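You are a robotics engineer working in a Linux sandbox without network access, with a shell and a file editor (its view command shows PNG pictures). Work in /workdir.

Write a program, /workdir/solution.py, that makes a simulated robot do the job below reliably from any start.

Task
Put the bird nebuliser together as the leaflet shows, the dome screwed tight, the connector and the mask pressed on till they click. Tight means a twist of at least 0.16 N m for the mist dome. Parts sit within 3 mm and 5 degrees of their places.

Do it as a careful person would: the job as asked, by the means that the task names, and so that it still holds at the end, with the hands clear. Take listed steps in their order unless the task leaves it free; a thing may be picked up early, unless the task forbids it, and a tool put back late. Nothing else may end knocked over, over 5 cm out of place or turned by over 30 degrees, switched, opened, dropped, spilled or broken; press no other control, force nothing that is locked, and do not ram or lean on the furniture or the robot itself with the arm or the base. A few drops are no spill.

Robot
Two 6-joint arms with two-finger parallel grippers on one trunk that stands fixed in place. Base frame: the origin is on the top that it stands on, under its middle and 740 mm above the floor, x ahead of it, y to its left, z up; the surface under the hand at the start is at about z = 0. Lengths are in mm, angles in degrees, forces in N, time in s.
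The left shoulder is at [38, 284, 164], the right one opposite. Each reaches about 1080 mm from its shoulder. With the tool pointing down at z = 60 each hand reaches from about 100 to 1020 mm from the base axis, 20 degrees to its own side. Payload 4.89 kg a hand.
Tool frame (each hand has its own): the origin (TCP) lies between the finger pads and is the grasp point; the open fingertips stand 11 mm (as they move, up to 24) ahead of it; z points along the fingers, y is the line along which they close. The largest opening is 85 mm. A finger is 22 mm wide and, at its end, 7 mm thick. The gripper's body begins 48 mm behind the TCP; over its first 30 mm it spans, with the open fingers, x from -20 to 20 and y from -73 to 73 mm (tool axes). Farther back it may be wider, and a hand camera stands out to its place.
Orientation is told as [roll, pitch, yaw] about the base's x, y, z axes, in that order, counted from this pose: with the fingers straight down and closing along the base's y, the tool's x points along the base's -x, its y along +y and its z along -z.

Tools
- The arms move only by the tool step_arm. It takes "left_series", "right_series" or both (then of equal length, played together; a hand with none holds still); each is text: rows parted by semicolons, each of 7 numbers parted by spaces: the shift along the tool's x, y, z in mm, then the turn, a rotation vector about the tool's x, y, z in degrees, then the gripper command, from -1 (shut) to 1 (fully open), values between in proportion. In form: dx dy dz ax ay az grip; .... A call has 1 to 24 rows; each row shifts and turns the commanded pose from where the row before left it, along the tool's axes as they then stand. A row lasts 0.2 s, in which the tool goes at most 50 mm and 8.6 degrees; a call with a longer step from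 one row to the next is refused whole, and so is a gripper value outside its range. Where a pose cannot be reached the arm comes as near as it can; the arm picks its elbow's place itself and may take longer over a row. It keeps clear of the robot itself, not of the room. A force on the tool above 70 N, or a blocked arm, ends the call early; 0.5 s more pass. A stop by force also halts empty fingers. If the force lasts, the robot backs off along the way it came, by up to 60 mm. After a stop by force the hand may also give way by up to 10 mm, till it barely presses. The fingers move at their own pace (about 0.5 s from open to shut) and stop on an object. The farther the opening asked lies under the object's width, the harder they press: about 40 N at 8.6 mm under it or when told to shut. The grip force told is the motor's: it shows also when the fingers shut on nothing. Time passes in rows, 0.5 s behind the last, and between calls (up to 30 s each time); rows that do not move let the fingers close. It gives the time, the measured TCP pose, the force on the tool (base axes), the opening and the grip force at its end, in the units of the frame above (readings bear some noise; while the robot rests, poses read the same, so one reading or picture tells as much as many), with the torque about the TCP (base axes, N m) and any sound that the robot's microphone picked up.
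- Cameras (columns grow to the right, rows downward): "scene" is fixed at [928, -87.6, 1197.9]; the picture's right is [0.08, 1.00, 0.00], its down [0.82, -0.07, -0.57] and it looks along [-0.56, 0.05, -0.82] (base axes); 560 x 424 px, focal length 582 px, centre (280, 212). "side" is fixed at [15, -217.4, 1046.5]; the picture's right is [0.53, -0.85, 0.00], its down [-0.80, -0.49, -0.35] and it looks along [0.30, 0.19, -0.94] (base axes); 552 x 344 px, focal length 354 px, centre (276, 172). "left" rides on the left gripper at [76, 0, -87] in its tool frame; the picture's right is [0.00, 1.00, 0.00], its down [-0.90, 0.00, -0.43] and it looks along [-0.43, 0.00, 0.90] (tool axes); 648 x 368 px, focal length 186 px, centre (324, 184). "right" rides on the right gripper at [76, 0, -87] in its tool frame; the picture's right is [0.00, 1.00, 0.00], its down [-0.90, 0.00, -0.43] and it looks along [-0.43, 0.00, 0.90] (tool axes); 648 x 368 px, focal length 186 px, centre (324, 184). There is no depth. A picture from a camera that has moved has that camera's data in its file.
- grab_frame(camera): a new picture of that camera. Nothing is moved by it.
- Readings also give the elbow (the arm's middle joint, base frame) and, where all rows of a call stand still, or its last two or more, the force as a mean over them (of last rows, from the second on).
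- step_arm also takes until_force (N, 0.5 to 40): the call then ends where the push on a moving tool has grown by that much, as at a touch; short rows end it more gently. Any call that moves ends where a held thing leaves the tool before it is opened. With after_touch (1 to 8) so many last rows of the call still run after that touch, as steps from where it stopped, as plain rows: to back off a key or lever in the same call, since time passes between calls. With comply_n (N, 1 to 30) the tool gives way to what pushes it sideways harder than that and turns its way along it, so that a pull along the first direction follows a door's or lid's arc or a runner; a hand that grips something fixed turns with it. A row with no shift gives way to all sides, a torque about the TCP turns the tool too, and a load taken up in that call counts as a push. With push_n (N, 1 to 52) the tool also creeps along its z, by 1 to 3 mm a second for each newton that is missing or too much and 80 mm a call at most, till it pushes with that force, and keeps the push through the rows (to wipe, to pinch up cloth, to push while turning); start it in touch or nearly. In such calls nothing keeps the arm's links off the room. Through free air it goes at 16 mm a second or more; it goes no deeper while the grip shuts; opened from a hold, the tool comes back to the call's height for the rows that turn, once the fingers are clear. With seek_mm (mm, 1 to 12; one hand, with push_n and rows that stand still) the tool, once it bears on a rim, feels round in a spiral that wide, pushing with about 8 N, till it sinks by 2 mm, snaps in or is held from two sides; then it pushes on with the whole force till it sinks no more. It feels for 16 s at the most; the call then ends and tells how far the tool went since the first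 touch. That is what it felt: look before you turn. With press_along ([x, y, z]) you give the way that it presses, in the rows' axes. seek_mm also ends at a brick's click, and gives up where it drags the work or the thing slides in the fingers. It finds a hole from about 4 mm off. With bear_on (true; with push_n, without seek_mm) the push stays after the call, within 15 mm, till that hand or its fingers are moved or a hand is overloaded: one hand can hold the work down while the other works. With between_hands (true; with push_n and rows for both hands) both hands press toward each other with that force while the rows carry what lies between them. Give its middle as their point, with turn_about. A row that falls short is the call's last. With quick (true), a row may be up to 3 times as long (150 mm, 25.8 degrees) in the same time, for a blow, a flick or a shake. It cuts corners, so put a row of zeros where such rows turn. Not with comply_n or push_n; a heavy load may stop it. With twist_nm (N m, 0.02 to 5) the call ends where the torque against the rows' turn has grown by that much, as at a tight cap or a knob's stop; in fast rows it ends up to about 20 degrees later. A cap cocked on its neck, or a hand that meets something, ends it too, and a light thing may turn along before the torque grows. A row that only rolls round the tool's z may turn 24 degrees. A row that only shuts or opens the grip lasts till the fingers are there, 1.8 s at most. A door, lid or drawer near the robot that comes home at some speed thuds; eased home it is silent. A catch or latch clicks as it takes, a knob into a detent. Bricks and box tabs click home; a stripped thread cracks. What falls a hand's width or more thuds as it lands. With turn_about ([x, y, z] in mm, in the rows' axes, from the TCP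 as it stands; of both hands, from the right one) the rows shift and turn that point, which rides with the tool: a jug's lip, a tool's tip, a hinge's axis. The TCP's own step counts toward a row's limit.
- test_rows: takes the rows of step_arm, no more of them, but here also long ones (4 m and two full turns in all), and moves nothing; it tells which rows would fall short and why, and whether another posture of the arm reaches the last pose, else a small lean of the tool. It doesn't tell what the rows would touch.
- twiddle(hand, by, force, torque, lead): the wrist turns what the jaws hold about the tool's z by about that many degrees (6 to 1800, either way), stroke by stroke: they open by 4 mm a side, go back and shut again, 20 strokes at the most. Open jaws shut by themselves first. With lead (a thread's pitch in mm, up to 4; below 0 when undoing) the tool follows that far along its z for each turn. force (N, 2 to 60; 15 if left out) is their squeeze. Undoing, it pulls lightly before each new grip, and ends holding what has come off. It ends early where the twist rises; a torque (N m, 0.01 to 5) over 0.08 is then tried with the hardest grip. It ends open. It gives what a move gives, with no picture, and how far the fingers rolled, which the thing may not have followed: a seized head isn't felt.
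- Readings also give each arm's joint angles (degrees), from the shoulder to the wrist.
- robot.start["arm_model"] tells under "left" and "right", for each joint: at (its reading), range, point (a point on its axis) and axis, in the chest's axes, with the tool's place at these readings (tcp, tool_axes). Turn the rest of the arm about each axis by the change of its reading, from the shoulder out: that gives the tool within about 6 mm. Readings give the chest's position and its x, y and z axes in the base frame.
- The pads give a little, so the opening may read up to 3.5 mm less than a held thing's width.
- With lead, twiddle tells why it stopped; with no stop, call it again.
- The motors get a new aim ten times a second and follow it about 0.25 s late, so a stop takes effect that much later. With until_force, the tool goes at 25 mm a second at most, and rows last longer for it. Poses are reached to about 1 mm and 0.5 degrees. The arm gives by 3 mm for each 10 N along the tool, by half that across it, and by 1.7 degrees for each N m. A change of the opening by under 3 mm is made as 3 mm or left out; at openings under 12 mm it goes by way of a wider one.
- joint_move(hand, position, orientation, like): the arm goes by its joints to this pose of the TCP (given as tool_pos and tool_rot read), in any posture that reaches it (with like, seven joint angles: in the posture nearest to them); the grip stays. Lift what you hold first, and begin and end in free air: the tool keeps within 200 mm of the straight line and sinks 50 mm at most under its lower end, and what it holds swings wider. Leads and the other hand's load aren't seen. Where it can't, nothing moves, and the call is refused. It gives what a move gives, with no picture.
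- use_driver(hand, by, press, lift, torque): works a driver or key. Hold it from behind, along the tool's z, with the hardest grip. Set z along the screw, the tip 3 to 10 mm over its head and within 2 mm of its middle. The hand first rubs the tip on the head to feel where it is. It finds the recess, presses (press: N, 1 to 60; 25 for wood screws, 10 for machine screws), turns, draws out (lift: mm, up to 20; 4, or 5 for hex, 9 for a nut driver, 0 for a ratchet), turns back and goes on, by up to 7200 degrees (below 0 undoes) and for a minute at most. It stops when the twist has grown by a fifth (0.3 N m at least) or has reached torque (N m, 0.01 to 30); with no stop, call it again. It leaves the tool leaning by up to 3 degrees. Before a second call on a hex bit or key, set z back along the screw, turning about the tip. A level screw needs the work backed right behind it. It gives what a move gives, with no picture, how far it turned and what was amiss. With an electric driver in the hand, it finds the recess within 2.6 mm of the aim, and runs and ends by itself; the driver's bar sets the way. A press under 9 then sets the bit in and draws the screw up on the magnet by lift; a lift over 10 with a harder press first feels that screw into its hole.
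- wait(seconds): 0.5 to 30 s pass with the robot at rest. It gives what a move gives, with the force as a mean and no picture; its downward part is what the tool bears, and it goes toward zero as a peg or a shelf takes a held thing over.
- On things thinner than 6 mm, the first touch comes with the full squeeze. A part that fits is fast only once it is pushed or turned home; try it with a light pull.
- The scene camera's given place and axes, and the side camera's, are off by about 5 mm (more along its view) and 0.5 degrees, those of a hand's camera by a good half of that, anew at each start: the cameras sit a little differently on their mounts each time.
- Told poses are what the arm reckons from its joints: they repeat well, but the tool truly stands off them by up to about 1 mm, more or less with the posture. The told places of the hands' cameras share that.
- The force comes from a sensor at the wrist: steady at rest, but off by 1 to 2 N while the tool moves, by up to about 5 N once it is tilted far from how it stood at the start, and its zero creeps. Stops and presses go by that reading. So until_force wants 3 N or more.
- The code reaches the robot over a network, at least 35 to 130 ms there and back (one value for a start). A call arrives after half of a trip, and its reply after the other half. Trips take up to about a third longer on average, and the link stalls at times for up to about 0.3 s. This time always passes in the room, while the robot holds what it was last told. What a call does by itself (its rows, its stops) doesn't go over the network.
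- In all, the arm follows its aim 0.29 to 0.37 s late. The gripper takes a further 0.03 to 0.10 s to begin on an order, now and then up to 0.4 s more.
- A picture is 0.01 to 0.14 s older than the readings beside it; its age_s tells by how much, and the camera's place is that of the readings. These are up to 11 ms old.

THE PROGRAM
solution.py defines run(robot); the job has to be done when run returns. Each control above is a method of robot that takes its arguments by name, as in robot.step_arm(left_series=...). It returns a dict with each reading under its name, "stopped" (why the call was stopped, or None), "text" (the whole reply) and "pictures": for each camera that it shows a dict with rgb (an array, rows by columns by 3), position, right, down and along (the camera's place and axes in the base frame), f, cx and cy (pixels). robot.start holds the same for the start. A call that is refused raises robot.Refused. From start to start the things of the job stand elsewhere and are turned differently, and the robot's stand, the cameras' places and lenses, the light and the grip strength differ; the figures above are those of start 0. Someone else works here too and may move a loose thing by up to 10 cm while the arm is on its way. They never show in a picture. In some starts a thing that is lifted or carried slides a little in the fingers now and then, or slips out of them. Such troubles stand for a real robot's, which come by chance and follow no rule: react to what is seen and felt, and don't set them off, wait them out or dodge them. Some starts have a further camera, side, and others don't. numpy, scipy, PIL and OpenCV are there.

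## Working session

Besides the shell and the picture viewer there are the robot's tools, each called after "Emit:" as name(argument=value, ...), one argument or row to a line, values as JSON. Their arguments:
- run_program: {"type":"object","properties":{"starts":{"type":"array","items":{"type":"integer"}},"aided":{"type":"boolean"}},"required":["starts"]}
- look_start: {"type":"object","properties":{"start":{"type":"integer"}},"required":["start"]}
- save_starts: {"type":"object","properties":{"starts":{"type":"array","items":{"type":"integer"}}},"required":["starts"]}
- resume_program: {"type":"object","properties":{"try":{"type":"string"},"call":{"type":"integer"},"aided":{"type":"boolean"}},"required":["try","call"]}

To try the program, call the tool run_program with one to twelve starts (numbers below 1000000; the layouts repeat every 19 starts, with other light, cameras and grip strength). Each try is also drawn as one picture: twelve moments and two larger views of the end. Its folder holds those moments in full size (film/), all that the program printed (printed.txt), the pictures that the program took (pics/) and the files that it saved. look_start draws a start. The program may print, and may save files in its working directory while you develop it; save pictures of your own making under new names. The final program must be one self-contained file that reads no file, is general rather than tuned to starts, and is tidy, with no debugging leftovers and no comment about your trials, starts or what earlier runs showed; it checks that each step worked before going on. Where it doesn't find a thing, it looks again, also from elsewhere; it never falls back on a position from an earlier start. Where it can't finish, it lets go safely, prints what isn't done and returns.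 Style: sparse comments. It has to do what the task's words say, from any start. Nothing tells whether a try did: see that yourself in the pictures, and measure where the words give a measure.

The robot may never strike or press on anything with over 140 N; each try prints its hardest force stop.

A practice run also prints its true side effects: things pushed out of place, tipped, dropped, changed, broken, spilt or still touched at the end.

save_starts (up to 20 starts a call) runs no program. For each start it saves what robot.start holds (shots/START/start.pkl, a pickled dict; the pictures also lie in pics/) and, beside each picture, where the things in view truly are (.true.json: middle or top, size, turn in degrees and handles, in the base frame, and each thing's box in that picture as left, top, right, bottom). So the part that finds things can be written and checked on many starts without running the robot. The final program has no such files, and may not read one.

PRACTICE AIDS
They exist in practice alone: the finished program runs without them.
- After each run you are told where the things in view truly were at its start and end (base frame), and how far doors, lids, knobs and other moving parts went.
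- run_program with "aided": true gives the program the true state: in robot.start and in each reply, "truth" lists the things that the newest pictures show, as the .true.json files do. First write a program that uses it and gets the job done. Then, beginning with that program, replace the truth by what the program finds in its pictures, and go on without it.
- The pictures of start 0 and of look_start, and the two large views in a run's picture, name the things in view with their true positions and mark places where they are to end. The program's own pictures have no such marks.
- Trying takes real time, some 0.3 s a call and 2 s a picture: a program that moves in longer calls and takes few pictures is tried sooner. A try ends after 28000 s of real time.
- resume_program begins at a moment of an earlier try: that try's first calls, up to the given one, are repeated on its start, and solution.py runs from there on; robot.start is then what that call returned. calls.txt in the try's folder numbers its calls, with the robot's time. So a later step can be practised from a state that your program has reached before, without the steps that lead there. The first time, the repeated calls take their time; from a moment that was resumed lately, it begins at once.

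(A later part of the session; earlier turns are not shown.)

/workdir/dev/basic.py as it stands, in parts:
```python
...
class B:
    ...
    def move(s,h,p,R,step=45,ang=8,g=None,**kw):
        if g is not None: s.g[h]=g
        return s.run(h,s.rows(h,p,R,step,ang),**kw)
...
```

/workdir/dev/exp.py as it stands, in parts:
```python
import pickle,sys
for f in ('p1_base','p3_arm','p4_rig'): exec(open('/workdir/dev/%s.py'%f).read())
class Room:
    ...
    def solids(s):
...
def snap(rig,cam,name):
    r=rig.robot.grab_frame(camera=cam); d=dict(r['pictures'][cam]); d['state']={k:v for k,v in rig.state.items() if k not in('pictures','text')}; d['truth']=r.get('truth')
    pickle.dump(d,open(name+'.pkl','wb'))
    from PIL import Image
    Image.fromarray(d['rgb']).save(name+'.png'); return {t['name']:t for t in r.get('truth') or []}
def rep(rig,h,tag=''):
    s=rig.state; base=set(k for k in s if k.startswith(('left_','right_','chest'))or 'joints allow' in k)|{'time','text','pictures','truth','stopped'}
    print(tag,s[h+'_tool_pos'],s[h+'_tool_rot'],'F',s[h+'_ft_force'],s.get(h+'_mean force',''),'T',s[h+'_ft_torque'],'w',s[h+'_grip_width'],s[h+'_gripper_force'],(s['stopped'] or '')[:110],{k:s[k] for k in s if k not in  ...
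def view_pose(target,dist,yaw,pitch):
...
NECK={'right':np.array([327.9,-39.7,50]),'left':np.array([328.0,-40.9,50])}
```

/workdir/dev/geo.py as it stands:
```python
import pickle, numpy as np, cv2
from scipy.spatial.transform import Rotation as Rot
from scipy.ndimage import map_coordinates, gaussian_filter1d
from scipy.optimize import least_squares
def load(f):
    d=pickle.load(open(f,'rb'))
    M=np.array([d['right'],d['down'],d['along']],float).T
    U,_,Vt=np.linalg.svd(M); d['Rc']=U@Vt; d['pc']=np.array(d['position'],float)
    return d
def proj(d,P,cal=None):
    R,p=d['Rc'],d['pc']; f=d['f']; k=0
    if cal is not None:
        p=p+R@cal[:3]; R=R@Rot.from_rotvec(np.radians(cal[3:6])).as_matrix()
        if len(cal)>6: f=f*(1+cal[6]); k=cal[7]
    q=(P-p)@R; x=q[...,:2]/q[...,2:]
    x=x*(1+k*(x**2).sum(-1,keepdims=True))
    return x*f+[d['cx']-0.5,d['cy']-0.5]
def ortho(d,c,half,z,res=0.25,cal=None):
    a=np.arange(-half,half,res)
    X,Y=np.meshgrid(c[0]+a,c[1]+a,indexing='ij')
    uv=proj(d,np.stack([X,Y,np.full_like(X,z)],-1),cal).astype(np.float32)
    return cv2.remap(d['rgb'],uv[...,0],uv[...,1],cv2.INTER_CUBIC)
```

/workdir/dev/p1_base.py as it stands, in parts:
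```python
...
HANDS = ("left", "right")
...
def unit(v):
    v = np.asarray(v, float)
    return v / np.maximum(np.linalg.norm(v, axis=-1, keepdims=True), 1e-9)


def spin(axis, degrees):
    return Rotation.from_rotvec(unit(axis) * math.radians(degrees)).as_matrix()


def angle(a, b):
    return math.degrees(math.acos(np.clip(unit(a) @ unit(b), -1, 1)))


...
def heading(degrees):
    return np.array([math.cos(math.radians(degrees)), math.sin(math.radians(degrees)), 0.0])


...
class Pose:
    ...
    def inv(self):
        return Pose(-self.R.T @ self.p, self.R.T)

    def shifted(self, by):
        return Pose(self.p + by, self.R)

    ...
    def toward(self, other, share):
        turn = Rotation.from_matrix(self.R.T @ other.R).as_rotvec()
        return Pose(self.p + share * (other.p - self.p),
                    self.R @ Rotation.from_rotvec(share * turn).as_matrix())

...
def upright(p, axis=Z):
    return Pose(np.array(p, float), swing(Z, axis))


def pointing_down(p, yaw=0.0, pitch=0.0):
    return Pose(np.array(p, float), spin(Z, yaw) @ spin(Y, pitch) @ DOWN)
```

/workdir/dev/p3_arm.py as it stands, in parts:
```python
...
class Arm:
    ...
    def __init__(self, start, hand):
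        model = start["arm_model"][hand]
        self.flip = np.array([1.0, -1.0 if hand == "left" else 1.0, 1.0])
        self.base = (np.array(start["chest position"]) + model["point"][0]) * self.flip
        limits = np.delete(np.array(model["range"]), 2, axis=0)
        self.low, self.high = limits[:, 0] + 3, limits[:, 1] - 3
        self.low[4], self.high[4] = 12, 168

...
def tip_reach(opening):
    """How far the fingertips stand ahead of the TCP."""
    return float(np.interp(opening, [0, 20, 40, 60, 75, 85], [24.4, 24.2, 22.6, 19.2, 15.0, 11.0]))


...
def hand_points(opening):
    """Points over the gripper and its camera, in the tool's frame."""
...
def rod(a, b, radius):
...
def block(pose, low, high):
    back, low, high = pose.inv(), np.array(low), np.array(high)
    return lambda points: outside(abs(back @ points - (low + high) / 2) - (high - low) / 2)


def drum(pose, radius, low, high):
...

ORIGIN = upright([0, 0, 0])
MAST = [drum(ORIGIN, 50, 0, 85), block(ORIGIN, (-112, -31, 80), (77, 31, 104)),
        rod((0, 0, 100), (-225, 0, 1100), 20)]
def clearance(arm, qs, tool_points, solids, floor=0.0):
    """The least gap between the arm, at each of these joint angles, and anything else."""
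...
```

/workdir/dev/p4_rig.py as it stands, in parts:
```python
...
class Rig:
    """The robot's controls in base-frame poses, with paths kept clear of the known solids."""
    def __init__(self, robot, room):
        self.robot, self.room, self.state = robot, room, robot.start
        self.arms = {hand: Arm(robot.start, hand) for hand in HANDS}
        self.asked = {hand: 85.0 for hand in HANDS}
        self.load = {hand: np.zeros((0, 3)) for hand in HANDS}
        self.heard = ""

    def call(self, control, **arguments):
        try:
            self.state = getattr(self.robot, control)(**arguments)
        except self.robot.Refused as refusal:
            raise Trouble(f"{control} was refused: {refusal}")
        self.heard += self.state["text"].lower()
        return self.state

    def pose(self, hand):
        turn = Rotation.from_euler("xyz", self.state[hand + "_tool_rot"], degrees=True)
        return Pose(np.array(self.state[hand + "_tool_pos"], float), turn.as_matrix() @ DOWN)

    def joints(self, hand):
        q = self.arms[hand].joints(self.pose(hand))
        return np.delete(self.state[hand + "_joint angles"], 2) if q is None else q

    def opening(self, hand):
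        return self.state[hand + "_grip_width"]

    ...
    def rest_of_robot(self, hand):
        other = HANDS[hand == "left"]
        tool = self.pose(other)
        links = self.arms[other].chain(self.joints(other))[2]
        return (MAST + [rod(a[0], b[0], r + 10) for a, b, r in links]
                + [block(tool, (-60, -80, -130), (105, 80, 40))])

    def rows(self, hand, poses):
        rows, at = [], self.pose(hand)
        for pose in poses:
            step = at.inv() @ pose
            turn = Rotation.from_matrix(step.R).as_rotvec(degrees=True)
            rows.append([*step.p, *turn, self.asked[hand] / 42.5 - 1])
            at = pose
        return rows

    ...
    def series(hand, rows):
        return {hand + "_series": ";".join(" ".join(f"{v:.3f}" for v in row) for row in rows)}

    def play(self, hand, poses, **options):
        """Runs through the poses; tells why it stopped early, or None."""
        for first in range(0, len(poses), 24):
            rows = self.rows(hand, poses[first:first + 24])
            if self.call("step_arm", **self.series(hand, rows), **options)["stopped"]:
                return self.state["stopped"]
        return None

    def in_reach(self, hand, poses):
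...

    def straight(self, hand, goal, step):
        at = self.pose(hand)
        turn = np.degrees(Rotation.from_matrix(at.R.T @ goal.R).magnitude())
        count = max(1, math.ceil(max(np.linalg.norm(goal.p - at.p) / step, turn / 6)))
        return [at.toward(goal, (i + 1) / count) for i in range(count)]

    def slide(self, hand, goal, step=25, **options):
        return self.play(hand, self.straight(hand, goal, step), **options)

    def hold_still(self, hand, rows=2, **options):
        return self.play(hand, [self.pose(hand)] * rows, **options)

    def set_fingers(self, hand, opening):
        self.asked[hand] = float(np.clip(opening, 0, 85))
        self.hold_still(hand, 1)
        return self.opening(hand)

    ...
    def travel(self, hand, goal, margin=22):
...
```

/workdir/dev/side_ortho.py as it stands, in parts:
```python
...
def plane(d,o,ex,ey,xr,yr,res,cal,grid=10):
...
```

```bash
cd /workdir; python3 - <<'EOF'
s=open('dev/p4_rig.py').read()
s=s.replace('''        self.heard = ""

''','''        self.aim = {hand: self.pose(hand) for hand in HANDS}
        self.heard = ""

''',1)
s=s.replace("rows, at = [], self.pose(hand)","rows, at = [], self.aim[hand]")
s=s.replace('''            rows = self.rows(hand, poses[first:first + 24])
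            if self.call("step_arm", **self.series(hand, rows), **options)["stopped"]:
                return self.state["stopped"]
        return None
''','''            batch = poses[first:first + 24]
            stop = self.call("step_arm", **self.series(hand, self.rows(hand, batch)), **options)["stopped"]
            # The arm follows its aim in steps of a millimetre, so the aim is reckoned, not read.
            at = self.pose(hand)
            lost = stop or np.linalg.norm(at.p - batch[-1].p) > 2
            self.aim[hand] = at if lost else batch[-1].toward(at, 0.25)
            if stop:
                return stop
        return None
''')
s=s.replace('''    def straight(self, hand, goal, step):
        at = self.pose(hand)''','''    def straight(self, hand, goal, step):
        at = self.aim[hand]''')
s=s.replace("return self.play(hand, [self.pose(hand)] * rows, **options)","return self.play(hand, [self.aim[hand]] * rows, **options)")
open('dev/p4_rig.py','w').write(s)
EOF
cat >> dev/exp.py <<'EOF'
def tr(t): return (t['centre'],'tilt',t['tilt'],'yaw',t['yaw'],t['foot_top_z'])
def find(rig,h,name):
    for cam in (h,'scene','side'):
        t=snap(rig,cam,'x')
        if name in t: return t[name]
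def pick_up(rig,room,h,name,w,z,yaw=0):
    rig.set_fingers(h,min(85,w+22))
    while True:
        c=np.array(find(rig,h,name)['centre'])*[1,1,0]
        rig.travel(h,pointing_down(c+[0,0,z+60],yaw))
        rig.slide(h,pointing_down(c+[0,0,z],yaw))
        if np.linalg.norm(np.array(find(rig,h,name)['centre'])[:2]-c[:2])<3: break
        rig.slide(h,pointing_down(c+[0,0,z+60],yaw))
    rig.set_fingers(h,0); rep(rig,h,'grip'); room.skip.add(name); z=rig.pose(h).p[2]
    rig.slide(h,pointing_down(c+[0,0,z+80],yaw)); return z
EOF
cat > solution.py <<'EOF'
import sys
sys.path.insert(0,'/workdir/dev')
from exp import *
def run(robot):
    room=Room(robot.start['truth'],NECK['right']); rig=Rig(robot,room)
    rig.travel('left',pointing_down([400,520,380]))
    h='right'; N=NECK[h]*[1,1,0]
    for name,w,z,zrim,zin in (('medicine cup',38,41,66,48),('mist baffle',18,37,84,72)):
        z=pick_up(rig,room,h,name,w,z)
        rig.travel(h,pointing_down(N+[0,0,160]))
        for off in (0,1,-1,2,-2,3,-3,0):
            rig.slide(h,pointing_down(N+[0,off,zrim+z+6])); rig.hold_still(h); rep(rig,h,'above %s'%off)
            rig.slide(h,pointing_down(N+[0,off,zin+z]),step=2,until_force=4); rep(rig,h,'   down %.1f'%(rig.pose(h).p[2]-z))
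            print('   ',tr(snap(rig,h,name[-3:]+'_in')[name]))
            if rig.opening(h)<5: return
            rig.slide(h,rig.pose(h).shifted(20*Z))
        rig.slide(h,pointing_down(N+[0,off,zin+z]),step=2,until_force=4)
        rig.set_fingers(h,w+15); rep(rig,h,'open')
        rig.slide(h,pointing_down(N+[0,0,160])); print(tr(snap(rig,h,name[-3:]+'_done')[name]))
EOF
cat > dev/last.sh <<'EOF'
#!/bin/bash
cat $(ls -d /workdir/runs/* | sort -V | tail -${1:-1} | head -1)/printed.txt | sed -E 's/stopped in row ([0-9]+) \([a-z]+ hand\): the force on the tool changed by as much.*as th?e? ?/UF\1 /' | cut -c1-${2:-220}
EOF
chmod +x dev/last.sh
python3 - <<'EOF'
s=open('/workdir/dev/exp.py').read()
s=s.replace("(s['stopped'] or '')[:110]","short(s['stopped'])")
s+='''
def short(t):
    if not t: return ''
    return 'UF' if 'changed by as much as was asked' in t else t[:260]
import builtins
_f=None
def print(*a):
    global _f
    if _f is None: _f=open('log.txt','a')
    builtins.print(*a,file=_f,flush=True)
'''
open('/workdir/dev/exp.py','w').write(s)
EOF
cat > dev/last.sh <<'EOF'
#!/bin/bash
cut -c1-${2:-330} $(ls -d /workdir/runs/* | sort -V | tail -${1:-1} | head -1)/log.txt
EOF
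```

```text
(no output)
```

Emit:
run_program(
  starts=[0],
  aided=true,
)

```text
start 0: the program ran to its end; ended at 122 s after 116 calls; force stops 0; side effects: none; picture: runs/009_start0/film.png
truly, at the start (base frame, mm): medicine cup middle [428.0, 89.0, 16.0], turned 155.0 degrees; mist baffle middle [244.0, -172.0, 13.0], turned 22.0 degrees; mist dome middle [127.0, -14.0, 29.0], turned 129.0 degrees; ribbed connector middle [307.0, 281.0, 15.0], turned 25.0 degrees; beak mask middle [410.0, -330.0, 30.0], turned -117.0 degrees; leaflet middle [582.0, -63.0, 133.0], turned -91.0 degrees
truly, at the end (base frame, mm): medicine cup middle [328.0, -40.0, 66.0], turned 154.0 degrees; mist baffle middle [329.0, -40.0, 88.0], turned 22.0 degrees; mist dome middle [127.0, -14.0, 29.0], turned 129.0 degrees; ribbed connector middle [307.0, 281.0, 15.0], turned 25.0 degrees; beak mask middle [410.0, -330.0, 30.0], turned -117.0 degrees; leaflet middle [582.0, -63.0, 133.0], turned -91.0 degrees
```

```bash
/workdir/dev/last.sh | grep -v above
```

```text
grip [435.9, 12.8, 41.3] [0.0, 0.0, 0.0] F [0.3, 0.6, 0.7] [0.25, 0.33, 0.73] T [-0.08, 0.05, -0.02] w 38.1 40.2  
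   down 50.1 [327.7, -39.2, 91.4] [0.0, 0.0, 0.0] F [0.3, 0.1, 1.1]  T [-0.01, 0.05, 0.0] w 38.1 40.1 UF 
    ([328.0, -39.0, 66.0], 'tilt', 0, 'yaw', 154.0, [50.0, 82.0])
   down 62.7 [328.1, -39.4, 104.0] [0.0, 0.0, 0.0] F [-0.1, -0.1, 0.2]  T [-0.01, 0.05, -0.01] w 38.1 40.1 UF 
    ([329.0, -40.0, 79.0], 'tilt', 0, 'yaw', 154.0, [63.0, 95.0])
   down 62.6 [327.9, -40.6, 103.9] [0.0, 0.0, 0.0] F [-0.4, 0.5, 0.5]  T [-0.02, -0.02, -0.02] w 38.1 39.5 UF 
    ([328.0, -41.0, 79.0], 'tilt', 0, 'yaw', 154.0, [63.0, 95.0])
   down 64.7 [328.0, -37.5, 106.0] [0.0, 0.0, 0.0] F [-0.2, -0.2, 0.6]  T [-0.03, 0.01, -0.03] w 38.1 39.5 UF 
    ([329.0, -38.0, 81.0], 'tilt', 0, 'yaw', 154.0, [65.0, 97.0])
   down 63.3 [327.3, -41.1, 104.6] [0.1, 0.0, 0.0] F [0.6, 1.2, 0.7]  T [-0.03, 0.1, -0.01] w 38.1 39.5 UF 
    ([328.0, -41.0, 79.0], 'tilt', 0, 'yaw', 154.0, [63.0, 95.0])
   down 65.3 [328.8, -36.7, 106.6] [0.0, 0.0, 0.0] F [-0.2, 0.1, 1.1]  T [-0.05, 0.04, -0.01] w 38.1 39.5 UF 
    ([329.0, -37.0, 81.0], 'tilt', 0, 'yaw', 154.0, [65.0, 98.0])
   down 64.6 [327.5, -42.4, 105.9] [0.0, 0.0, 0.0] F [-0.1, 1.4, 1.0]  T [-0.06, 0.02, -0.02] w 38.1 39.6 UF 
    ([328.0, -43.0, 81.0], 'tilt', 0, 'yaw', 154.0, [65.0, 97.0])
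   down 49.9 [328.1, -40.1, 91.2] [0.0, 0.0, 0.0] F [0.4, 0.6, 0.8]  T [-0.07, 0.07, -0.03] w 38.1 39.7 UF 
    ([329.0, -40.0, 66.0], 'tilt', 0, 'yaw', 153.0, [50.0, 82.0])
open [327.9, -39.9, 91.2] [0.0, 0.0, 0.0] F [0.1, 0.4, 0.5] [0.17, 0.26, 0.64] T [-0.02, 0.03, -0.01] w 52.8 0.0  
([328.0, -40.0, 66.0], 'tilt', 0, 'yaw', 153.0, [50.0, 82.0])
grip [243.9, -172.3, 37.4] [0.0, 0.0, 0.0] F [0.0, -0.4, 0.8] [0.1, -0.23, 0.92] T [0.09, 0.0, -0.03] w 17.5 39.5  
   down 75.2 [328.2, -39.1, 112.6] [0.0, 0.0, 0.0] F [0.4, 0.6, 1.2]  T [-0.06, 0.06, -0.02] w 17.5 39.7 UF 
    ([329.0, -39.0, 88.0], 'tilt', 0, 'yaw', 22.0, [75.0, 100.0])
   down 75.0 [328.0, -38.6, 112.4] [0.0, 0.0, 0.0] F [0.1, 0.5, 0.8]  T [-0.03, 0.04, -0.01] w 17.5 39.5 UF 
    ([329.0, -38.0, 88.0], 'tilt', 0, 'yaw', 22.0, [75.0, 100.0])
   down 74.9 [328.3, -40.3, 112.3] [0.0, 0.0, 0.0] F [0.4, 0.8, 0.7]  T [-0.07, 0.05, -0.01] w 17.5 39.8 UF 
    ([328.0, -40.0, 88.0], 'tilt', 0, 'yaw', 22.0, [75.0, 100.0])
   down 75.2 [327.8, -38.1, 112.6] [0.0, 0.0, 0.0] F [0.0, 0.4, 0.7]  T [-0.09, 0.02, 0.0] w 17.5 40.0 UF 
    ([328.0, -38.0, 88.0], 'tilt', 0, 'yaw', 22.0, [75.0, 100.0])
   down 74.7 [327.9, -41.0, 112.1] [0.0, 0.0, 0.0] F [0.2, 0.7, 0.9]  T [-0.07, 0.04, -0.01] w 17.5 39.9 UF 
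    ([328.0, -41.0, 88.0], 'tilt', 0, 'yaw', 22.0, [75.0, 100.0])
   down 81.9 [327.8, -37.2, 119.3] [0.0, 0.0, 0.0] F [0.4, 0.6, 1.3]  T [-0.07, 0.08, -0.03] w 17.5 40.0 UF 
    ([328.0, -37.0, 95.0], 'tilt', 0, 'yaw', 22.0, [82.0, 107.0])
   down 75.1 [327.5, -41.8, 112.5] [0.0, 0.0, 0.0] F [0.3, 0.8, 0.6]  T [0.0, 0.06, 0.0] w 17.5 40.4 UF 
    ([328.0, -42.0, 88.0], 'tilt', 0, 'yaw', 22.0, [75.0, 100.0])
   down 74.9 [328.6, -39.7, 112.3] [0.0, 0.0, 0.0] F [0.3, 0.4, 0.9]  T [-0.01, 0.04, -0.01] w 17.5 39.4 UF 
    ([329.0, -40.0, 88.0], 'tilt', 0, 'yaw', 22.0, [75.0, 100.0])
open [328.2, -40.0, 112.3] [0.0, 0.0, 0.0] F [-0.1, 0.5, 0.7] [0.05, 0.52, 0.75] T [-0.03, 0.0, 0.0] w 33.2 0.1  
([329.0, -40.0, 88.0], 'tilt', 0, 'yaw', 22.0, [75.0, 100.0])
```

```bash
cd /workdir; cat > tmp/t2.py <<'EOF'
import sys; sys.path.insert(0,'/workdir/dev')
from side_ortho import *
cal=np.load('/workdir/dev/cal0_left.npy'); out=[]
for n,c,yaw in (('dome1',(127,-14.6,28.5),129),('con0',(307,280.4,15),25)):
    d=load('/workdir/runs/004_start0/%s.pkl'%n); a=np.radians(yaw); u=np.array([np.cos(a),np.sin(a),0]); v=np.cross([0,0,1],u); print(d['pc'])
    L=37 if n=='dome1' else 28
    out.append(plane(d,np.array(c)-L*u,v,u,(-40,40),(-15,90),0.14,cal,5))
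Image.fromarray(np.hstack(out)).save('/workdir/tmp/b.png')
EOF
python3 tmp/t2.py
```

```text
[124.1 -14.2 187.6]
[243.7 280.6 147.3]
```

View /workdir/tmp/b.png

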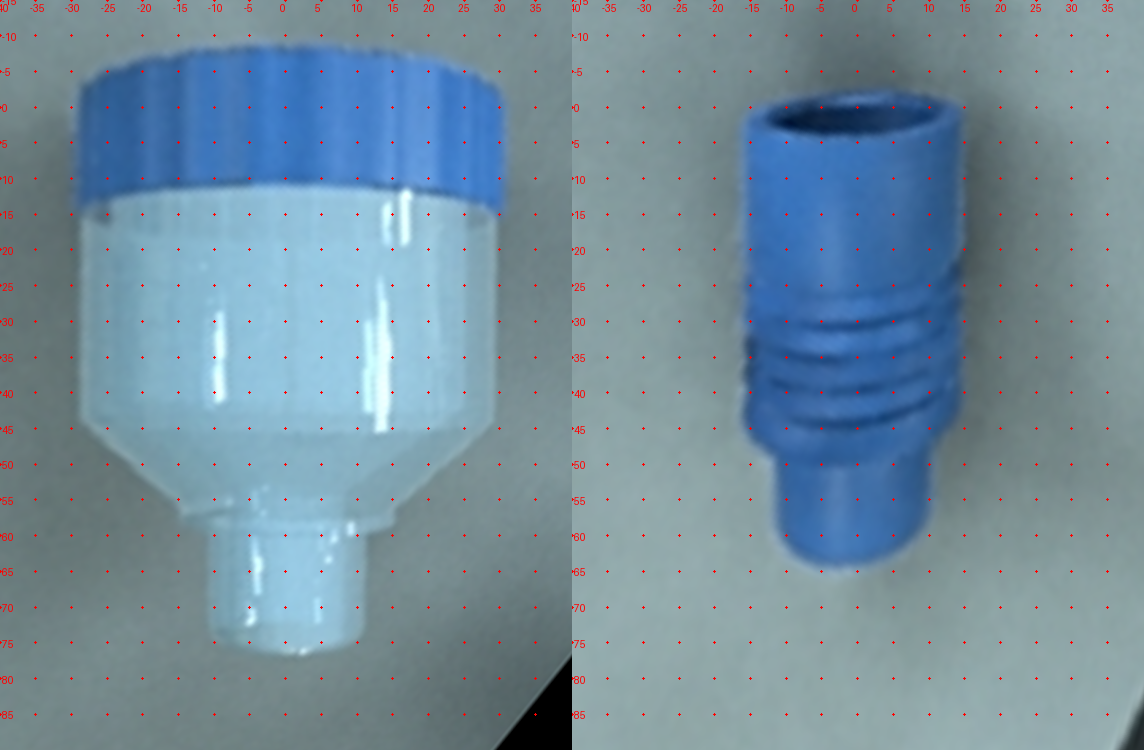

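```bash
cd /workdir; cat >> dev/exp.py <<'EOF'
def grasp_pose(part,height,width,bite,y,tilt):
    z=spin(y,tilt)@(-Z)
    return Pose(part@[0,0,height]-(tip_reach(width)-bite)*z,np.stack([np.cross(y,z),y,z],1))
def gap(rig,h,poses,opening,solids,extra=None):
    qs=[rig.arms[h].joints(p) for p in poses]
    if any(q is None for q in qs): return -99
    return clearance(rig.arms[h],qs,hand_points(opening),solids,floor=-12).min()
def lying(t):
    u=heading(t['yaw']); return upright(np.array(t['centre'])-u*t['size'][2]/2,u)
def best_place(rig,room,h,held,seat,w):
    sol=rig.rest_of_robot(h)+room.solids(); out=[]
    for psi in range(0,360,15):
        T=Pose(seat,spin(Z,psi))@held.inv()
        g=gap(rig,h,[T,T.shifted(60*Z),T.shifted(-60*T.axis)],w+16,sol)
        if g>0: out.append((min(g,25)-0.03*abs(rig.arms[h].joints(T)-rig.joints(h)).max(),psi,T))
    return max(out,key=lambda o:o[0])
def tilt_pick(rig,room,name,height,w,bite,seat,hands=HANDS):
    while True:
        t=find(rig,'left',name); P=lying(t); room.t[name]=t; room.skip.add(name); out=[]
        for h in hands:
            sol=rig.rest_of_robot(h)+room.solids()
            for s in (1,-1):
                y=s*np.cross(Z,P.axis)
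                for a in (25,35,45,55):
                    G=grasp_pose(P,height,w,bite,y,s*a)
                    g=gap(rig,h,[G,G.shifted(-60*G.axis),G.shifted(60*Z)],w+22,sol)
                    print(h,s,a,round(g,1),np.round(G.axis,2))
                    if g>0: out.append((min(g,15)-0.1*abs(a-45),h,G))
        _,h,G=max(out,key=lambda o:o[0]); room.skip.discard(name)
        rig.set_fingers(h,min(85,w+22)); rig.travel(h,G.shifted(-60*G.axis)); snap(rig,h,name[-4:]+'_pre'); rig.slide(h,G)
        if np.linalg.norm(np.array(find(rig,h,name)['centre'])-t['centre'])<3: break
        rig.slide(h,G.shifted(-60*G.axis))
    snap(rig,h,name[-4:]+'_at'); room.skip.add(name)
    rig.set_fingers(h,0); rep(rig,h,'grip'); held=rig.pose(h).inv()@P
    rig.slide(h,G.shifted(60*Z)); print(tr(snap(rig,h,name[-4:]+'_lift')[name]))
    return h,held
EOF
cat > solution.py <<'EOF'
import sys
sys.path.insert(0,'/workdir/dev')
from exp import *
def run(robot):
    import pickle
    s0=pickle.load(open('/workdir/shots/0/start.pkl','rb')); robot.start['arm_model']=s0['arm_model']
    room=Room(robot.grab_frame(camera='scene')['truth'],NECK['right']); rig=Rig(robot,room); room.top=100
    room.skip|={'medicine cup','mist baffle'}
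    rig.travel('right',pointing_down([400,-520,380]))
    name='mist dome'
    h,held=tilt_pick(rig,room,name,30,57,12,None)
    N=NECK[h]*[1,1,0]
    _,psi,T=best_place(rig,room,h,held,N+[0,0,55],57); print(psi)
    rig.travel(h,T.shifted(60*Z)); rig.hold_still(h); print(tr(snap(rig,h,'over')[name])); rep(rig,h)
    snap(rig,'scene','sc')
    rig.slide(h,T.shifted(-5*Z),step=3,until_force=4); rep(rig,h,'down %.1f'%(rig.pose(h).p[2]-T.p[2]+55)); print(tr(snap(rig,h,'in')[name]))
    rig.slide(h,T.shifted(-5*Z),step=3,until_force=12); rep(rig,h,'down %.1f'%(rig.pose(h).p[2]-T.p[2]+55)); print(tr(snap(rig,h,'in')[name]))
    rig.set_fingers(h,75); rep(rig,h,'open'); rig.slide(h,rig.pose(h).shifted(-60*T.axis)); print(tr(snap(rig,h,'done')[name]))
    room.top=140
    rig.travel(h,pointing_down(N+[0,0,180])); print(tr(snap(rig,h,'done2')[name]))
EOF
```

```text
(no output)
```

Emit:
resume_program(
  try="009_start0",
  call=116,
  aided=true,
)

```text
start 0: the program crashed; ended at 126 s after 4 calls; force stops 0; side effects: none; picture: runs/010_start0/film.png
truly, at the start (base frame, mm): medicine cup middle [428.0, 89.0, 16.0], turned 155.0 degrees; mist baffle middle [244.0, -172.0, 13.0], turned 22.0 degrees; mist dome middle [127.0, -14.0, 29.0], turned 129.0 degrees; ribbed connector middle [307.0, 281.0, 15.0], turned 25.0 degrees; beak mask middle [410.0, -330.0, 30.0], turned -117.0 degrees; leaflet middle [582.0, -63.0, 133.0], turned -91.0 degrees
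truly, at the end (base frame, mm): medicine cup middle [328.0, -40.0, 66.0], turned 154.0 degrees; mist baffle middle [329.0, -40.0, 88.0], turned 22.0 degrees; mist dome middle [127.0, -14.0, 29.0], turned 129.0 degrees; ribbed connector middle [307.0, 281.0, 15.0], turned 25.0 degrees; beak mask middle [410.0, -330.0, 30.0], turned -117.0 degrees
Traceback (most recent call last):
  File "solution.py", line 11, in run
    h,held=tilt_pick(rig,room,name,30,57,12,None)
           ~~~~~~~~~^^^^^^^^^^^^^^^^^^^^^^^^^^^^^
  File "/workdir/dev/exp.py", line 82, in tilt_pick
    _,h,G=max(out,key=lambda o:o[0]); room.skip.discard(name)
          ~~~^^^^^^^^^^^^^^^^^^^^^^^
ValueError: max() iterable argument is empty
```

```bash
/workdir/dev/last.sh
```

```text
left 1 25 -9.6 [ 0.27 -0.33 -0.91]
left 1 35 -9.6 [ 0.36 -0.45 -0.82]
left 1 45 -11.4 [ 0.44 -0.55 -0.71]
left 1 55 -21.1 [ 0.52 -0.64 -0.57]
left -1 25 -9.6 [ 0.27 -0.33 -0.91]
left -1 35 -9.6 [ 0.36 -0.45 -0.82]
left -1 45 -11.4 [ 0.44 -0.55 -0.71]
left -1 55 -21.1 [ 0.52 -0.64 -0.57]
right 1 25 -9.6 [ 0.27 -0.33 -0.91]
right 1 35 -9.6 [ 0.36 -0.45 -0.82]
right 1 45 -17.7 [ 0.44 -0.55 -0.71]
right 1 55 -21.1 [ 0.52 -0.64 -0.57]
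right -1 25 -9.6 [ 0.27 -0.33 -0.91]
right -1 35 -9.6 [ 0.36 -0.45 -0.82]
right -1 45 -17.7 [ 0.44 -0.55 -0.71]
right -1 55 -21.1 [ 0.52 -0.64 -0.57]
```

```bash
cd /workdir; cat >> dev/p1_base.py <<'EOF'

# ---------------------------------------------------------------- the kit, in mm

@dataclass(frozen=True)
class Part:
    name: str
    bands: tuple    # convex stretches from the bottom up, each as (radius, height) circles
    tint: str       # the colour that its outline is found by
    grip: tuple     # width, lowest and highest level of the stretch that the pads may take
    seat: float     # level of its bottom when assembled
    mouth: float    # level of its bottom where it first meets what takes it
    rests: tuple    # leans of its axis in which it can lie still

    @property
    def circles(self):
        return np.array([circle for band in self.bands for circle in band], float)

    @property
    def length(self):
        return self.circles[:, 1].max()

    @property
    def radius(self):
        return self.circles[:, 0].max()

    def middle(self, pose):
        return pose @ (self.length / 2 * Z)

    def lowest(self, pose):
        r, h = self.circles.T
        up = pose.axis[2]
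        return pose.p[2] + (h * up - r * math.sqrt(max(1 - up * up, 0))).min()

    def resting(self, spot, axis, level=0.0):
        """Its pose with its middle over the spot and its lowest point at the level."""
        pose = upright(np.array([spot[0], spot[1], 0.0]) - self.length / 2 * axis, axis)
        return pose.shifted((level - self.lowest(pose)) * Z)

    def points(self):
        return np.array([r * heading(a) + h * Z for r, h in self.circles for a in range(0, 360, 45)])


CUP = Part("medicine cup", (((18, 0), (19, 1), (19, 32)),),
           "orange", (38, 17, 32), 50, 65.3, (0, 90, 180))
BAFFLE = Part("mist baffle", (((14, 0), (15.3, 2), (15.3, 7)), ((19, 7), (19, 11)), ((8.75, 11), (8.75, 25))),
              "green", (17.5, 12.5, 25), 75, 82, (0, 126, 180))
DOME = Part("mist dome", (((29, 0), (29, 16)), ((28.5, 16), (28.5, 44.5), (14.5, 56), (14.5, 58)),
                          ((11, 58), (11, 73), (10, 74))),
            "blue", (57, 12, 44), 52, 65.3, (0, 90, 122))
CONNECTOR = Part("ribbed connector", (((15, 0), (15, 42)), ((10.7, 42), (10.7, 55), (10, 56))),
                 "blue", (30, 10, 42), 110, 126, (0, 90, 180))
MASK = Part("beak mask", (((15, 0), (15, 20)), ((15, 20), (27.5, 50), (27.5, 55)), ((29, 55), (29, 59))),
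            "black", (58, 42, 59), 152, 166, (0, 76, 180))
PARTS = (CUP, BAFFLE, DOME, CONNECTOR, MASK)

DECK = 50.0
CASE = ((-59, -53, 0), (59, 104, DECK))
EOF
cat > dev/p5_plan.py <<'EOF'

# ---------------------------------------------------------------- choosing grips

class Room:
    """What is known of the table: the compressor's neck, the leaflet and the parts."""

    def __init__(self):
        self.unit = None
        self.leaflet = None
        self.loose = {}
        self.fitted = {}

    def solids(self, without=None):
        solids = []
        if self.unit:
            solids += [block(self.unit, *CASE), drum(self.unit, 25, 0, CUP.mouth),
                       block(self.unit, (-12, -75, 0), (12, 126, 6))]
        if self.leaflet:
            solids.append(stand(self.leaflet))
        for part, pose in {**self.loose, **self.fitted}.items():
            if part is not without:
                solids += [drum(pose, max(r for r, _ in band), band[0][1], band[-1][1]) for band in part.bands]
        return solids


@dataclass
class Move:
    """A way to take a part and to put it down again."""
    score: float
    hand: str
    grasp: Pose
    width: float
    release: Pose
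    seats: bool


SLACK = 16
BACK_OFF = 55


def grasps(part, pose, tilts):
    """Tool poses that take the part across its axis, as (pose, width, lean to the part's axis)."""
    width, low, high = part.grip
    if abs(pose.axis[2]) > 0.95:
        lines = [unit(np.cross(pose.axis, heading(a))) for a in range(0, 360, 15)]
    else:
        lines = [s * unit(np.cross(Z, pose.axis)) for s in (1, -1)]
    for y, tilt in itertools.product(lines, tilts):
        z = spin(y, tilt) @ unit(np.cross(y, np.cross(y, Z)))
        lean = angle(z, -pose.axis)
        cos, sin = math.cos(math.radians(lean)), math.sin(math.radians(lean))
        bite = min((high - low) / 3, 12)
        level, size = low + bite * cos + 11 * sin, width
        if lean > 62:
            widest = max(part.bands, key=lambda band: band[-1][0] * (part is not DOME or band[0][1] > 0))
            level, size = (widest[0][1] + min(widest[-1][1], high)) / 2, 2 * max(r for r, _ in widest)
            bite = 8
        point = pose @ (level * Z)
        floor = part.lowest(pose) + 3.5
        bite = min(bite, (point[2] - floor - 11 * math.hypot(z[0], z[1])) / -z[2])
        if bite >= 2:
            yield Pose(point - (tip_reach(size) - bite) * z, np.stack([np.cross(y, z), y, z], 1)), size, lean


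class Planner:
    def __init__(self, rig, room):
        self.rig, self.room = rig, room

    def room_at(self, hand, tool, width, solids):
        """The gap left as the hand opens or shuts at this pose, backs off or lifts."""
        arm = self.rig.arms[hand]
        qs = [arm.joints(p) for p in (tool, tool.shifted(-BACK_OFF / 2 * tool.axis),
                                      tool.shifted(-BACK_OFF * tool.axis), tool.shifted(BACK_OFF * Z))]
        if any(q is None for q in qs):
            return -1.0
        return clearance(arm, qs, hand_points(min(width + SLACK, 85)), solids, floor=-8).min()

    def release(self, hand, held, width, goals, solids):
        """The roomiest tool pose that puts the held part at one of the goals."""
        arm, best = self.rig.arms[hand], (-1.0, None)
        for goal in goals:
            tool = goal @ held.inv()
            if tool.axis[2] > -0.42:
                continue
            gap = self.room_at(hand, tool, width, solids)
            if gap > 1:
                q = arm.joints(tool)
                score = min(gap, 30) + 10 - abs(q[5]) / 40 - abs(q[4] - 90) / 15
                best = max(best, (score, tool), key=lambda option: option[0])
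        return best

    def seat_release(self, hand, part, held, width):
        goals = [Pose(self.room.unit.p + part.seat * Z, spin(Z, a)) for a in range(0, 360, 15)]
        under = [s for s in self.room.solids(part)]
        solids = self.rig.rest_of_robot(hand) + [lambda p, s=s: s(p) + 6 for s in under]
        return self.release(hand, held, width, goals, solids)

    def options(self, part, pose, tilts, max_lean, hands=HANDS):
        """Clear grips as (score, hand, tool pose, width, lean), the best first."""
        found = []
        for hand in hands:
            solids = self.rig.rest_of_robot(hand) + self.room.solids(part)
            arm = self.rig.arms[hand]
            for tool, width, lean in grasps(part, pose, tilts):
                gap = self.room_at(hand, tool, width, solids) if lean <= max_lean else -1
                if gap > 3:
                    q = arm.joints(tool)
                    strain = abs(q[5]) / 60 + abs(q[4] - 90) / 30 + abs(q[2] - 110) / 30
                    found.append((min(gap, 14) - strain, hand, tool, width, lean))
        return sorted(found, key=lambda option: -option[0])

    def direct(self, part, pose, hands=HANDS):
        """Moves that take the part straight to its seat."""
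        standing = abs(pose.axis[2]) > 0.95
        tilts = (0, -12, 12, -25, 25) if standing else range(-60, 61, 5)
        moves, releases = [], {}
        for score, hand, tool, width, lean in self.options(part, pose, tilts, 61, hands):
            held = tool.inv() @ pose
            key = hand, round(lean), held.axis[0] > 0
            if key not in releases:
                releases[key] = self.seat_release(hand, part, held, width)
            fit, release = releases[key]
            if release:
                tilt = angle(tool.axis, -Z)
                moves.append(Move(score + min(fit, 20) / 3 - (lean ** 2 + tilt ** 2) / 400 - (lean > 3) * 2,
                                  hand, tool, width, release, True))
        return sorted(moves, key=lambda move: -move.score)

    def free_spots(self, part, near):
        grid = np.array([(x, y, 30.0) for x in range(140, 480, 20) for y in range(-400, 401, 20)])
        bases = [rod(b * [1, 1, 0], b, 150) for b in (arm.base * arm.flip for arm in self.rig.arms.values())]
        free = np.min([solid(grid) for solid in self.room.solids(part) + MAST + bases], axis=0)
        score = np.minimum(free, 120) - 0.1 * np.linalg.norm(grid - near, axis=1)
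        spots = []
        for i in np.argsort(-score):
            if free[i] > part.length / 2 + 20 and all(np.linalg.norm(grid[i] - s) > 90 for s in spots):
                spots.append(grid[i])
        return spots[:4]

    def staged(self, part, pose):
        """Moves that set the part down in the open, and more nearly upright where they can."""
        now = angle(pose.axis, Z)
        tilts = (0, -20, 20, -45, 45) if abs(pose.axis[2]) > 0.95 else range(-55, 56, 10)
        options = self.options(part, pose, tilts, 180)
        for spot in self.free_spots(part, pose.p):
            moves, releases = [], {}
            for score, hand, tool, width, lean in options:
                held = tool.inv() @ pose
                new = 0 if lean < 56 else lean - 50 if lean < 80 and part is BAFFLE else min(now, 90, part.rests[1])
                key = hand, round(lean), held.axis[0] > 0
                if key not in releases:
                    side = unit(np.cross(held.axis, Y)) * (1 if np.cross(held.axis, Y)[2] < 0 else -1)
                    goals = []
                    for a in range(0, 360, 30):
                        axis = spin(np.cross(Z, heading(a)), new) @ Z
                        goal = part.resting(spot, axis)
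                        up = spin(np.cross(Z, heading(a)), new - 90) @ Z
                        frame = np.stack([axis, up, np.cross(axis, up)], 1) @ np.stack(
                            [held.axis, side, np.cross(held.axis, side)])
                        if new < 45 or self.options(part, goal, (-45, 45), 50):
                            goals.append(Pose(goal.p, frame @ held.R))
                    solids = self.rig.rest_of_robot(hand) + self.room.solids(part)
                    releases[key] = self.release(hand, held, width, goals, solids)
                fit, release = releases[key]
                if release:
                    tilts_sq = angle(tool.axis, -Z) ** 2 + angle(release.axis, -Z) ** 2
                    moves.append(Move(score + min(fit, 20) / 3 - tilts_sq / 600 - new / 8,
                                      hand, tool, width, release, False))
            if moves:
                return sorted(moves, key=lambda move: -move.score)
        return []

EOF
python3 - <<'EOF'
s=open('/workdir/dev/p3_arm.py').read()
s=s.replace('''ORIGIN = upright''','''def stand(pose):
    """The leaflet on its stand; the pose is the middle of the sheet's lower edge."""
    box, lean = block(pose, (0, -212, 0), (195, 212, 268)), pose.R @ unit(np.cross(SHEET_UP, Y))
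    return lambda points: np.maximum(box(points), (points - pose.p) @ lean)


ORIGIN = upright''')
open('/workdir/dev/p3_arm.py','w').write(s)
EOF
cat > tmp/t3.py <<'EOF'
import sys; sys.path.insert(0,'/workdir/dev')
from side_ortho import *
cal=np.load('/workdir/dev/cal0_left.npy')
# sheet corners by triangulation from hand-picked pixels is avoided: rectify for a few leans
out=[]
for n,cl in (('005_start0/cal_left_05','left'),('004_start0/leaf0','right'),('004_start0/leaf3','right')):
    d=load('/workdir/runs/%s.pkl'%n); a=np.radians(30); c=np.load('/workdir/dev/cal0_%s.npy'%cl)
    out.append(plane(d,np.array([486,-61.5,0]),np.array([-0.0175,-1,0]),-np.array([np.sin(a),0,np.cos(a)]),(-260,260),(-340,40),0.8,c,20))
d=dict(pickle.load(open('/workdir/shots/0/start.pkl','rb'))['pictures']['side']);d['Rc']=np.array([d['right'],d['down'],d['along']]).T; d['pc']=d['position']
out[0]=plane(d,np.array([486,-61.5,0]),np.array([-0.0175,-1,0]),-np.array([np.sin(a),0,np.cos(a)]),(-260,260),(-340,40),0.8,None,20)
Image.fromarray(np.hstack(out)).save('/workdir/tmp/b.png')
EOF
python3 tmp/t3.py
```

```text
(no output)
```

View /workdir/tmp/b.png

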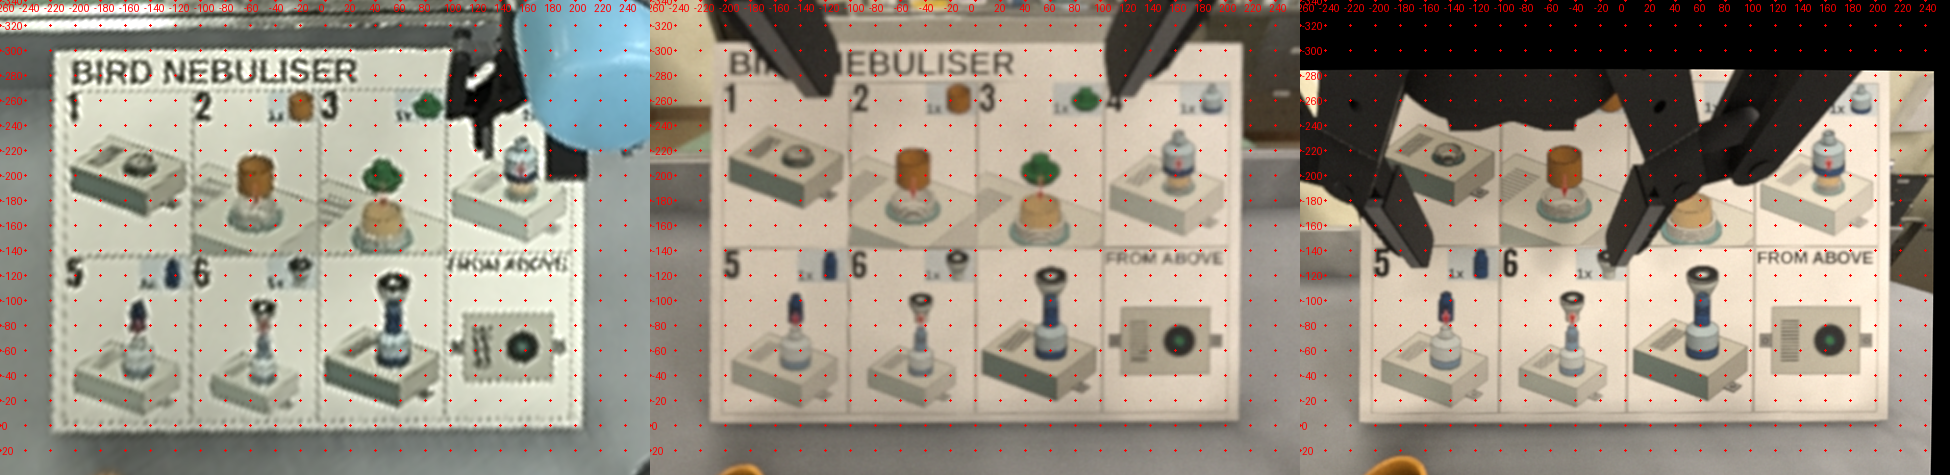

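```bash
cd /workdir; cat >> dev/p1_base.py <<'EOF'
SHEET_UP = np.array([0.5, 0.0, 0.866])
SHEET_SIZE = (420.0, 305.0)
EOF
cat > dev/exp.py <<'EOF'
import pickle,sys,time,builtins
for f in ('p1_base','p3_arm','p4_rig','p5_plan'): exec(compile(open('/workdir/dev/%s.py'%f).read(),'/workdir/dev/%s.py'%f,'exec'))
_f=None
def print(*a):
    global _f
    if _f is None: _f=open('log.txt','a')
    builtins.print(*a,file=_f,flush=True)
def short(t):
    if not t: return ''
    return 'UF' if 'changed by as much as was asked' in t else t[:300]
def snap(rig,cam,name):
    r=rig.robot.grab_frame(camera=cam); d=dict(r['pictures'][cam]); d['state']={k:v for k,v in rig.state.items() if k not in('pictures','text')}; d['truth']=r.get('truth')
    pickle.dump(d,open(name+'.pkl','wb'))
    from PIL import Image
    Image.fromarray(d['rgb']).save(name+'.png'); return {t['name']:t for t in r.get('truth') or []}
def rep(rig,h,tag=''):
    s=rig.state; base=set(k for k in s if k.startswith(('left_','right_','chest','stopped'))or 'joints allow' in k)|{'time','text','pictures','truth'}
    print(tag,s[h+'_tool_pos'],s[h+'_tool_rot'],'F',s.get(h+'_mean force',s[h+'_ft_force']),'T',s[h+'_ft_torque'],'w',s[h+'_grip_width'],s[h+'_gripper_force'],short(s['stopped']),{k:s[k] for k in s if k not in base} or '')
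def tr(t): return (t['centre'],'tilt',t['tilt'],'yaw',t['yaw'],t['foot_top_z'])
def find(rig,h,name):
    for cam in (h,'scene','side'):
        t=snap(rig,cam,'x')
        if name in t: return t[name]
def tpose(part,t):
    ax=spin(np.cross(Z,heading(t['yaw'])),t['tilt'])@Z if t['tilt']>3 else Z
    return part.resting(t['centre'],ax)
def troom(truth,neck):
    room=Room(); room.unit=upright([neck[0],neck[1],0]); T={t['name']:t for t in truth}
    t=T['leaflet']; R=spin(Z,t['yaw']+90); room.leaflet=Pose(np.array(t['centre'])*[1,1,0]-R@(96.5*X),R)
    for p in PARTS:
        if p.name in T:
            if T[p.name]['foot_top_z'][0]>30: room.fitted[p]=upright([neck[0],neck[1],p.seat])
            else: room.loose[p]=tpose(p,T[p.name])
    return room
NECK={'right':np.array([327.9,-39.7,0]),'left':np.array([328.0,-40.9,0])}
def setup(robot):
    s0=pickle.load(open('/workdir/shots/0/start.pkl','rb')); robot.start['arm_model']=s0['arm_model']
    room=troom(robot.grab_frame(camera='scene')['truth'],NECK['right']); rig=Rig(robot,room)
    room.leaflet=Pose(np.array([486,-61.5,0]),spin(Z,-1))
    for h in HANDS: rig.asked[h]=rig.opening(h) if rig.state[h+'_gripper_force']<5 else 0
    return room,rig,Planner(rig,room)
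def take(rig,room,pl,part,stage=False):
    while True:
        P=room.loose[part]=tpose(part,find(rig,'left',part.name)); t=time.time()
        m=((not stage and pl.direct(part,P)) or pl.staged(part,P))[0]; h=m.hand; G=m.grasp
        print('plan',round(time.time()-t,1),h,m.seats,np.round(G.axis,2),np.round(m.release.p),np.round(m.release.axis,2))
        o=HANDS[h=='left']
        if abs(rig.pose(o).p[1])<500: rig.travel(o,pointing_down([400,520*(1 if o=='left' else -1),380]))
        rig.set_fingers(h,m.width+SLACK); rig.travel(h,G.shifted(-BACK_OFF*G.axis)); snap(rig,h,part.name[-4:]+'_pre%d'%m.seats); rig.slide(h,G)
        if np.linalg.norm(tpose(part,find(rig,h,part.name)).p-P.p)<3: break
        rig.slide(h,G.shifted(-BACK_OFF*G.axis))
    snap(rig,h,part.name[-4:]+'_at%d'%m.seats); del room.loose[part]
    rig.set_fingers(h,0); rep(rig,h,'grip'); held=rig.pose(h).inv()@P; rig.load[h]=held@part.points()
    rig.slide(h,G.shifted(BACK_OFF*Z)); print(tr(snap(rig,h,part.name[-4:]+'_lift%d'%m.seats)[part.name]))
    return m,held
def put(rig,room,part,m):
    h=m.hand; T=m.release
    rig.travel(h,T.shifted(40*Z)); rig.slide(h,T.shifted(6*Z)); rig.slide(h,T.shifted(-5*Z),step=3,until_force=4); rep(rig,h,'put %.1f'%(rig.pose(h).p[2]-T.p[2]))
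    rig.set_fingers(h,m.width+SLACK); rig.load[h]=np.zeros((0,3)); rig.slide(h,T.shifted(-BACK_OFF*T.axis)); t=snap(rig,h,part.name[-4:]+'_put')[part.name]; print(tr(t)); room.loose[part]=tpose(part,t)
EOF
cat > solution.py <<'EOF'
import sys
sys.path.insert(0,'/workdir/dev')
from exp import *
def run(robot):
    room,rig,pl=setup(robot); part=DOME; name=part.name
    while True:
        m,held=take(rig,room,pl,part)
        if m.seats: break
        put(rig,room,part,m)
    h=m.hand; room.unit=upright(NECK[h]); N=NECK[h]
    T=pl.seat_release(h,part,held,m.width)[1]
    rig.travel(h,T.shifted(60*Z)); rig.hold_still(h); print(tr(snap(rig,h,'over')[name])); rep(rig,h)
    snap(rig,'scene','sc')
    rig.slide(h,T.shifted(-5*Z),step=3,until_force=4); rep(rig,h,'down %.1f'%(rig.pose(h).p[2]-T.p[2]+52)); print(tr(snap(rig,h,'in')[name]))
    rig.slide(h,T.shifted(-5*Z),step=3,until_force=12); rep(rig,h,'down %.1f'%(rig.pose(h).p[2]-T.p[2]+52)); print(tr(snap(rig,h,'in')[name]))
    rig.set_fingers(h,75); rep(rig,h,'open'); rig.load[h]=np.zeros((0,3)); rig.slide(h,rig.pose(h).shifted(-60*T.axis)); print(tr(snap(rig,h,'done')[name]))
    room.fitted[part]=upright(N+62*Z)
    rig.travel(h,pointing_down(N+[0,0,180])); print(tr(snap(rig,h,'done2')[name]))
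EOF
```

```text
(no output)
```

Emit:
resume_program(
  try="009_start0",
  call=116,
  aided=true,
)

```text
start 0: the program ran to its end; ended at 174 s after 46 calls; force stops 0; side effects: none; picture: runs/011_start0/film.png
truly, at the start (base frame, mm): medicine cup middle [428.0, 89.0, 16.0], turned 155.0 degrees; mist baffle middle [244.0, -172.0, 13.0], turned 22.0 degrees; mist dome middle [127.0, -14.0, 29.0], turned 129.0 degrees; ribbed connector middle [307.0, 281.0, 15.0], turned 25.0 degrees; beak mask middle [410.0, -330.0, 30.0], turned -117.0 degrees; leaflet middle [582.0, -63.0, 133.0], turned -91.0 degrees
truly, at the end (base frame, mm): medicine cup middle [328.0, -40.0, 66.0], turned 154.0 degrees; mist baffle middle [328.0, -40.0, 88.0], turned 22.0 degrees; mist dome middle [328.0, -40.0, 128.0], turned -149.0 degrees; ribbed connector middle [307.0, 281.0, 15.0], turned 25.0 degrees; beak mask middle [410.0, -330.0, 30.0], turned -117.0 degrees; leaflet middle [582.0, -63.0, 133.0], turned -91.0 degrees
```

```bash
/workdir/dev/last.sh
```

```text
plan 4.3 right False [-0.16  0.2  -0.97] [ 131. -125.   40.] [ 0.22  0.13 -0.97]
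grip [133.7, -21.7, 40.1] [0.0, -15.0, 128.9] F [0.45, 0.76, 0.78] T [-0.14, 0.04, -0.01] w 56.7 39.1  
([127.0, -14.0, 84.0], 'tilt', 90, 'yaw', -143.0, [55.0, 113.0])
put -0.0 [131.7, -124.3, 40.3] [-0.1, -14.9, 30.3] F [0.5, 0.7, 0.0] T [-0.04, 0.05, -0.03] w 56.7 40.0 UF 
([139.0, -117.0, 29.0], 'tilt', 90, 'yaw', 120.0, [-3.0, 60.0])
plan 0.2 right True [ 0.25 -0.43 -0.87] [321. -44.  83.] [ 0.75  0.43 -0.5 ]
grip [141.9, -121.6, 37.0] [0.0, 30.0, 119.7] F [-0.34, 0.25, 1.32] T [0.09, 0.08, 0.07] w 73.8 37.7  
([138.0, -118.0, 83.0], 'tilt', 90, 'yaw', 118.0, [49.0, 116.0])
([329.0, -39.0, 150.0], 'tilt', 90, 'yaw', -149.0, [116.0, 184.0])
 [321.1, -44.0, 143.7] [1.0, -59.9, 29.3] F [-0.33, 1.03, -1.67] T [0.01, -0.22, -0.09] w 73.5 37.9  
down 90.3 [320.7, -44.2, 121.9] [1.0, -60.1, 29.3] F [-0.1, 0.8, -1.2] T [0.09, -0.31, -0.04] w 73.5 37.7 UF 
([328.0, -40.0, 128.0], 'tilt', 90, 'yaw', -149.0, [94.0, 162.0])
down 90.2 [320.6, -44.3, 121.8] [0.6, -60.1, 29.5] F [0.3, 0.3, -0.7] T [0.12, -0.28, 0.05] w 73.5 37.7 UF 
([328.0, -40.0, 128.0], 'tilt', 90, 'yaw', -150.0, [94.0, 162.0])
open [320.5, -44.3, 121.7] [0.6, -60.1, 29.5] F [0.0, 0.24, -1.55] T [0.12, -0.24, 0.04] w 75.2 0.0  
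([328.0, -40.0, 128.0], 'tilt', 90, 'yaw', -149.0, [94.0, 161.0])
([328.0, -40.0, 128.0], 'tilt', 90, 'yaw', -149.0, [94.0, 161.0])
```

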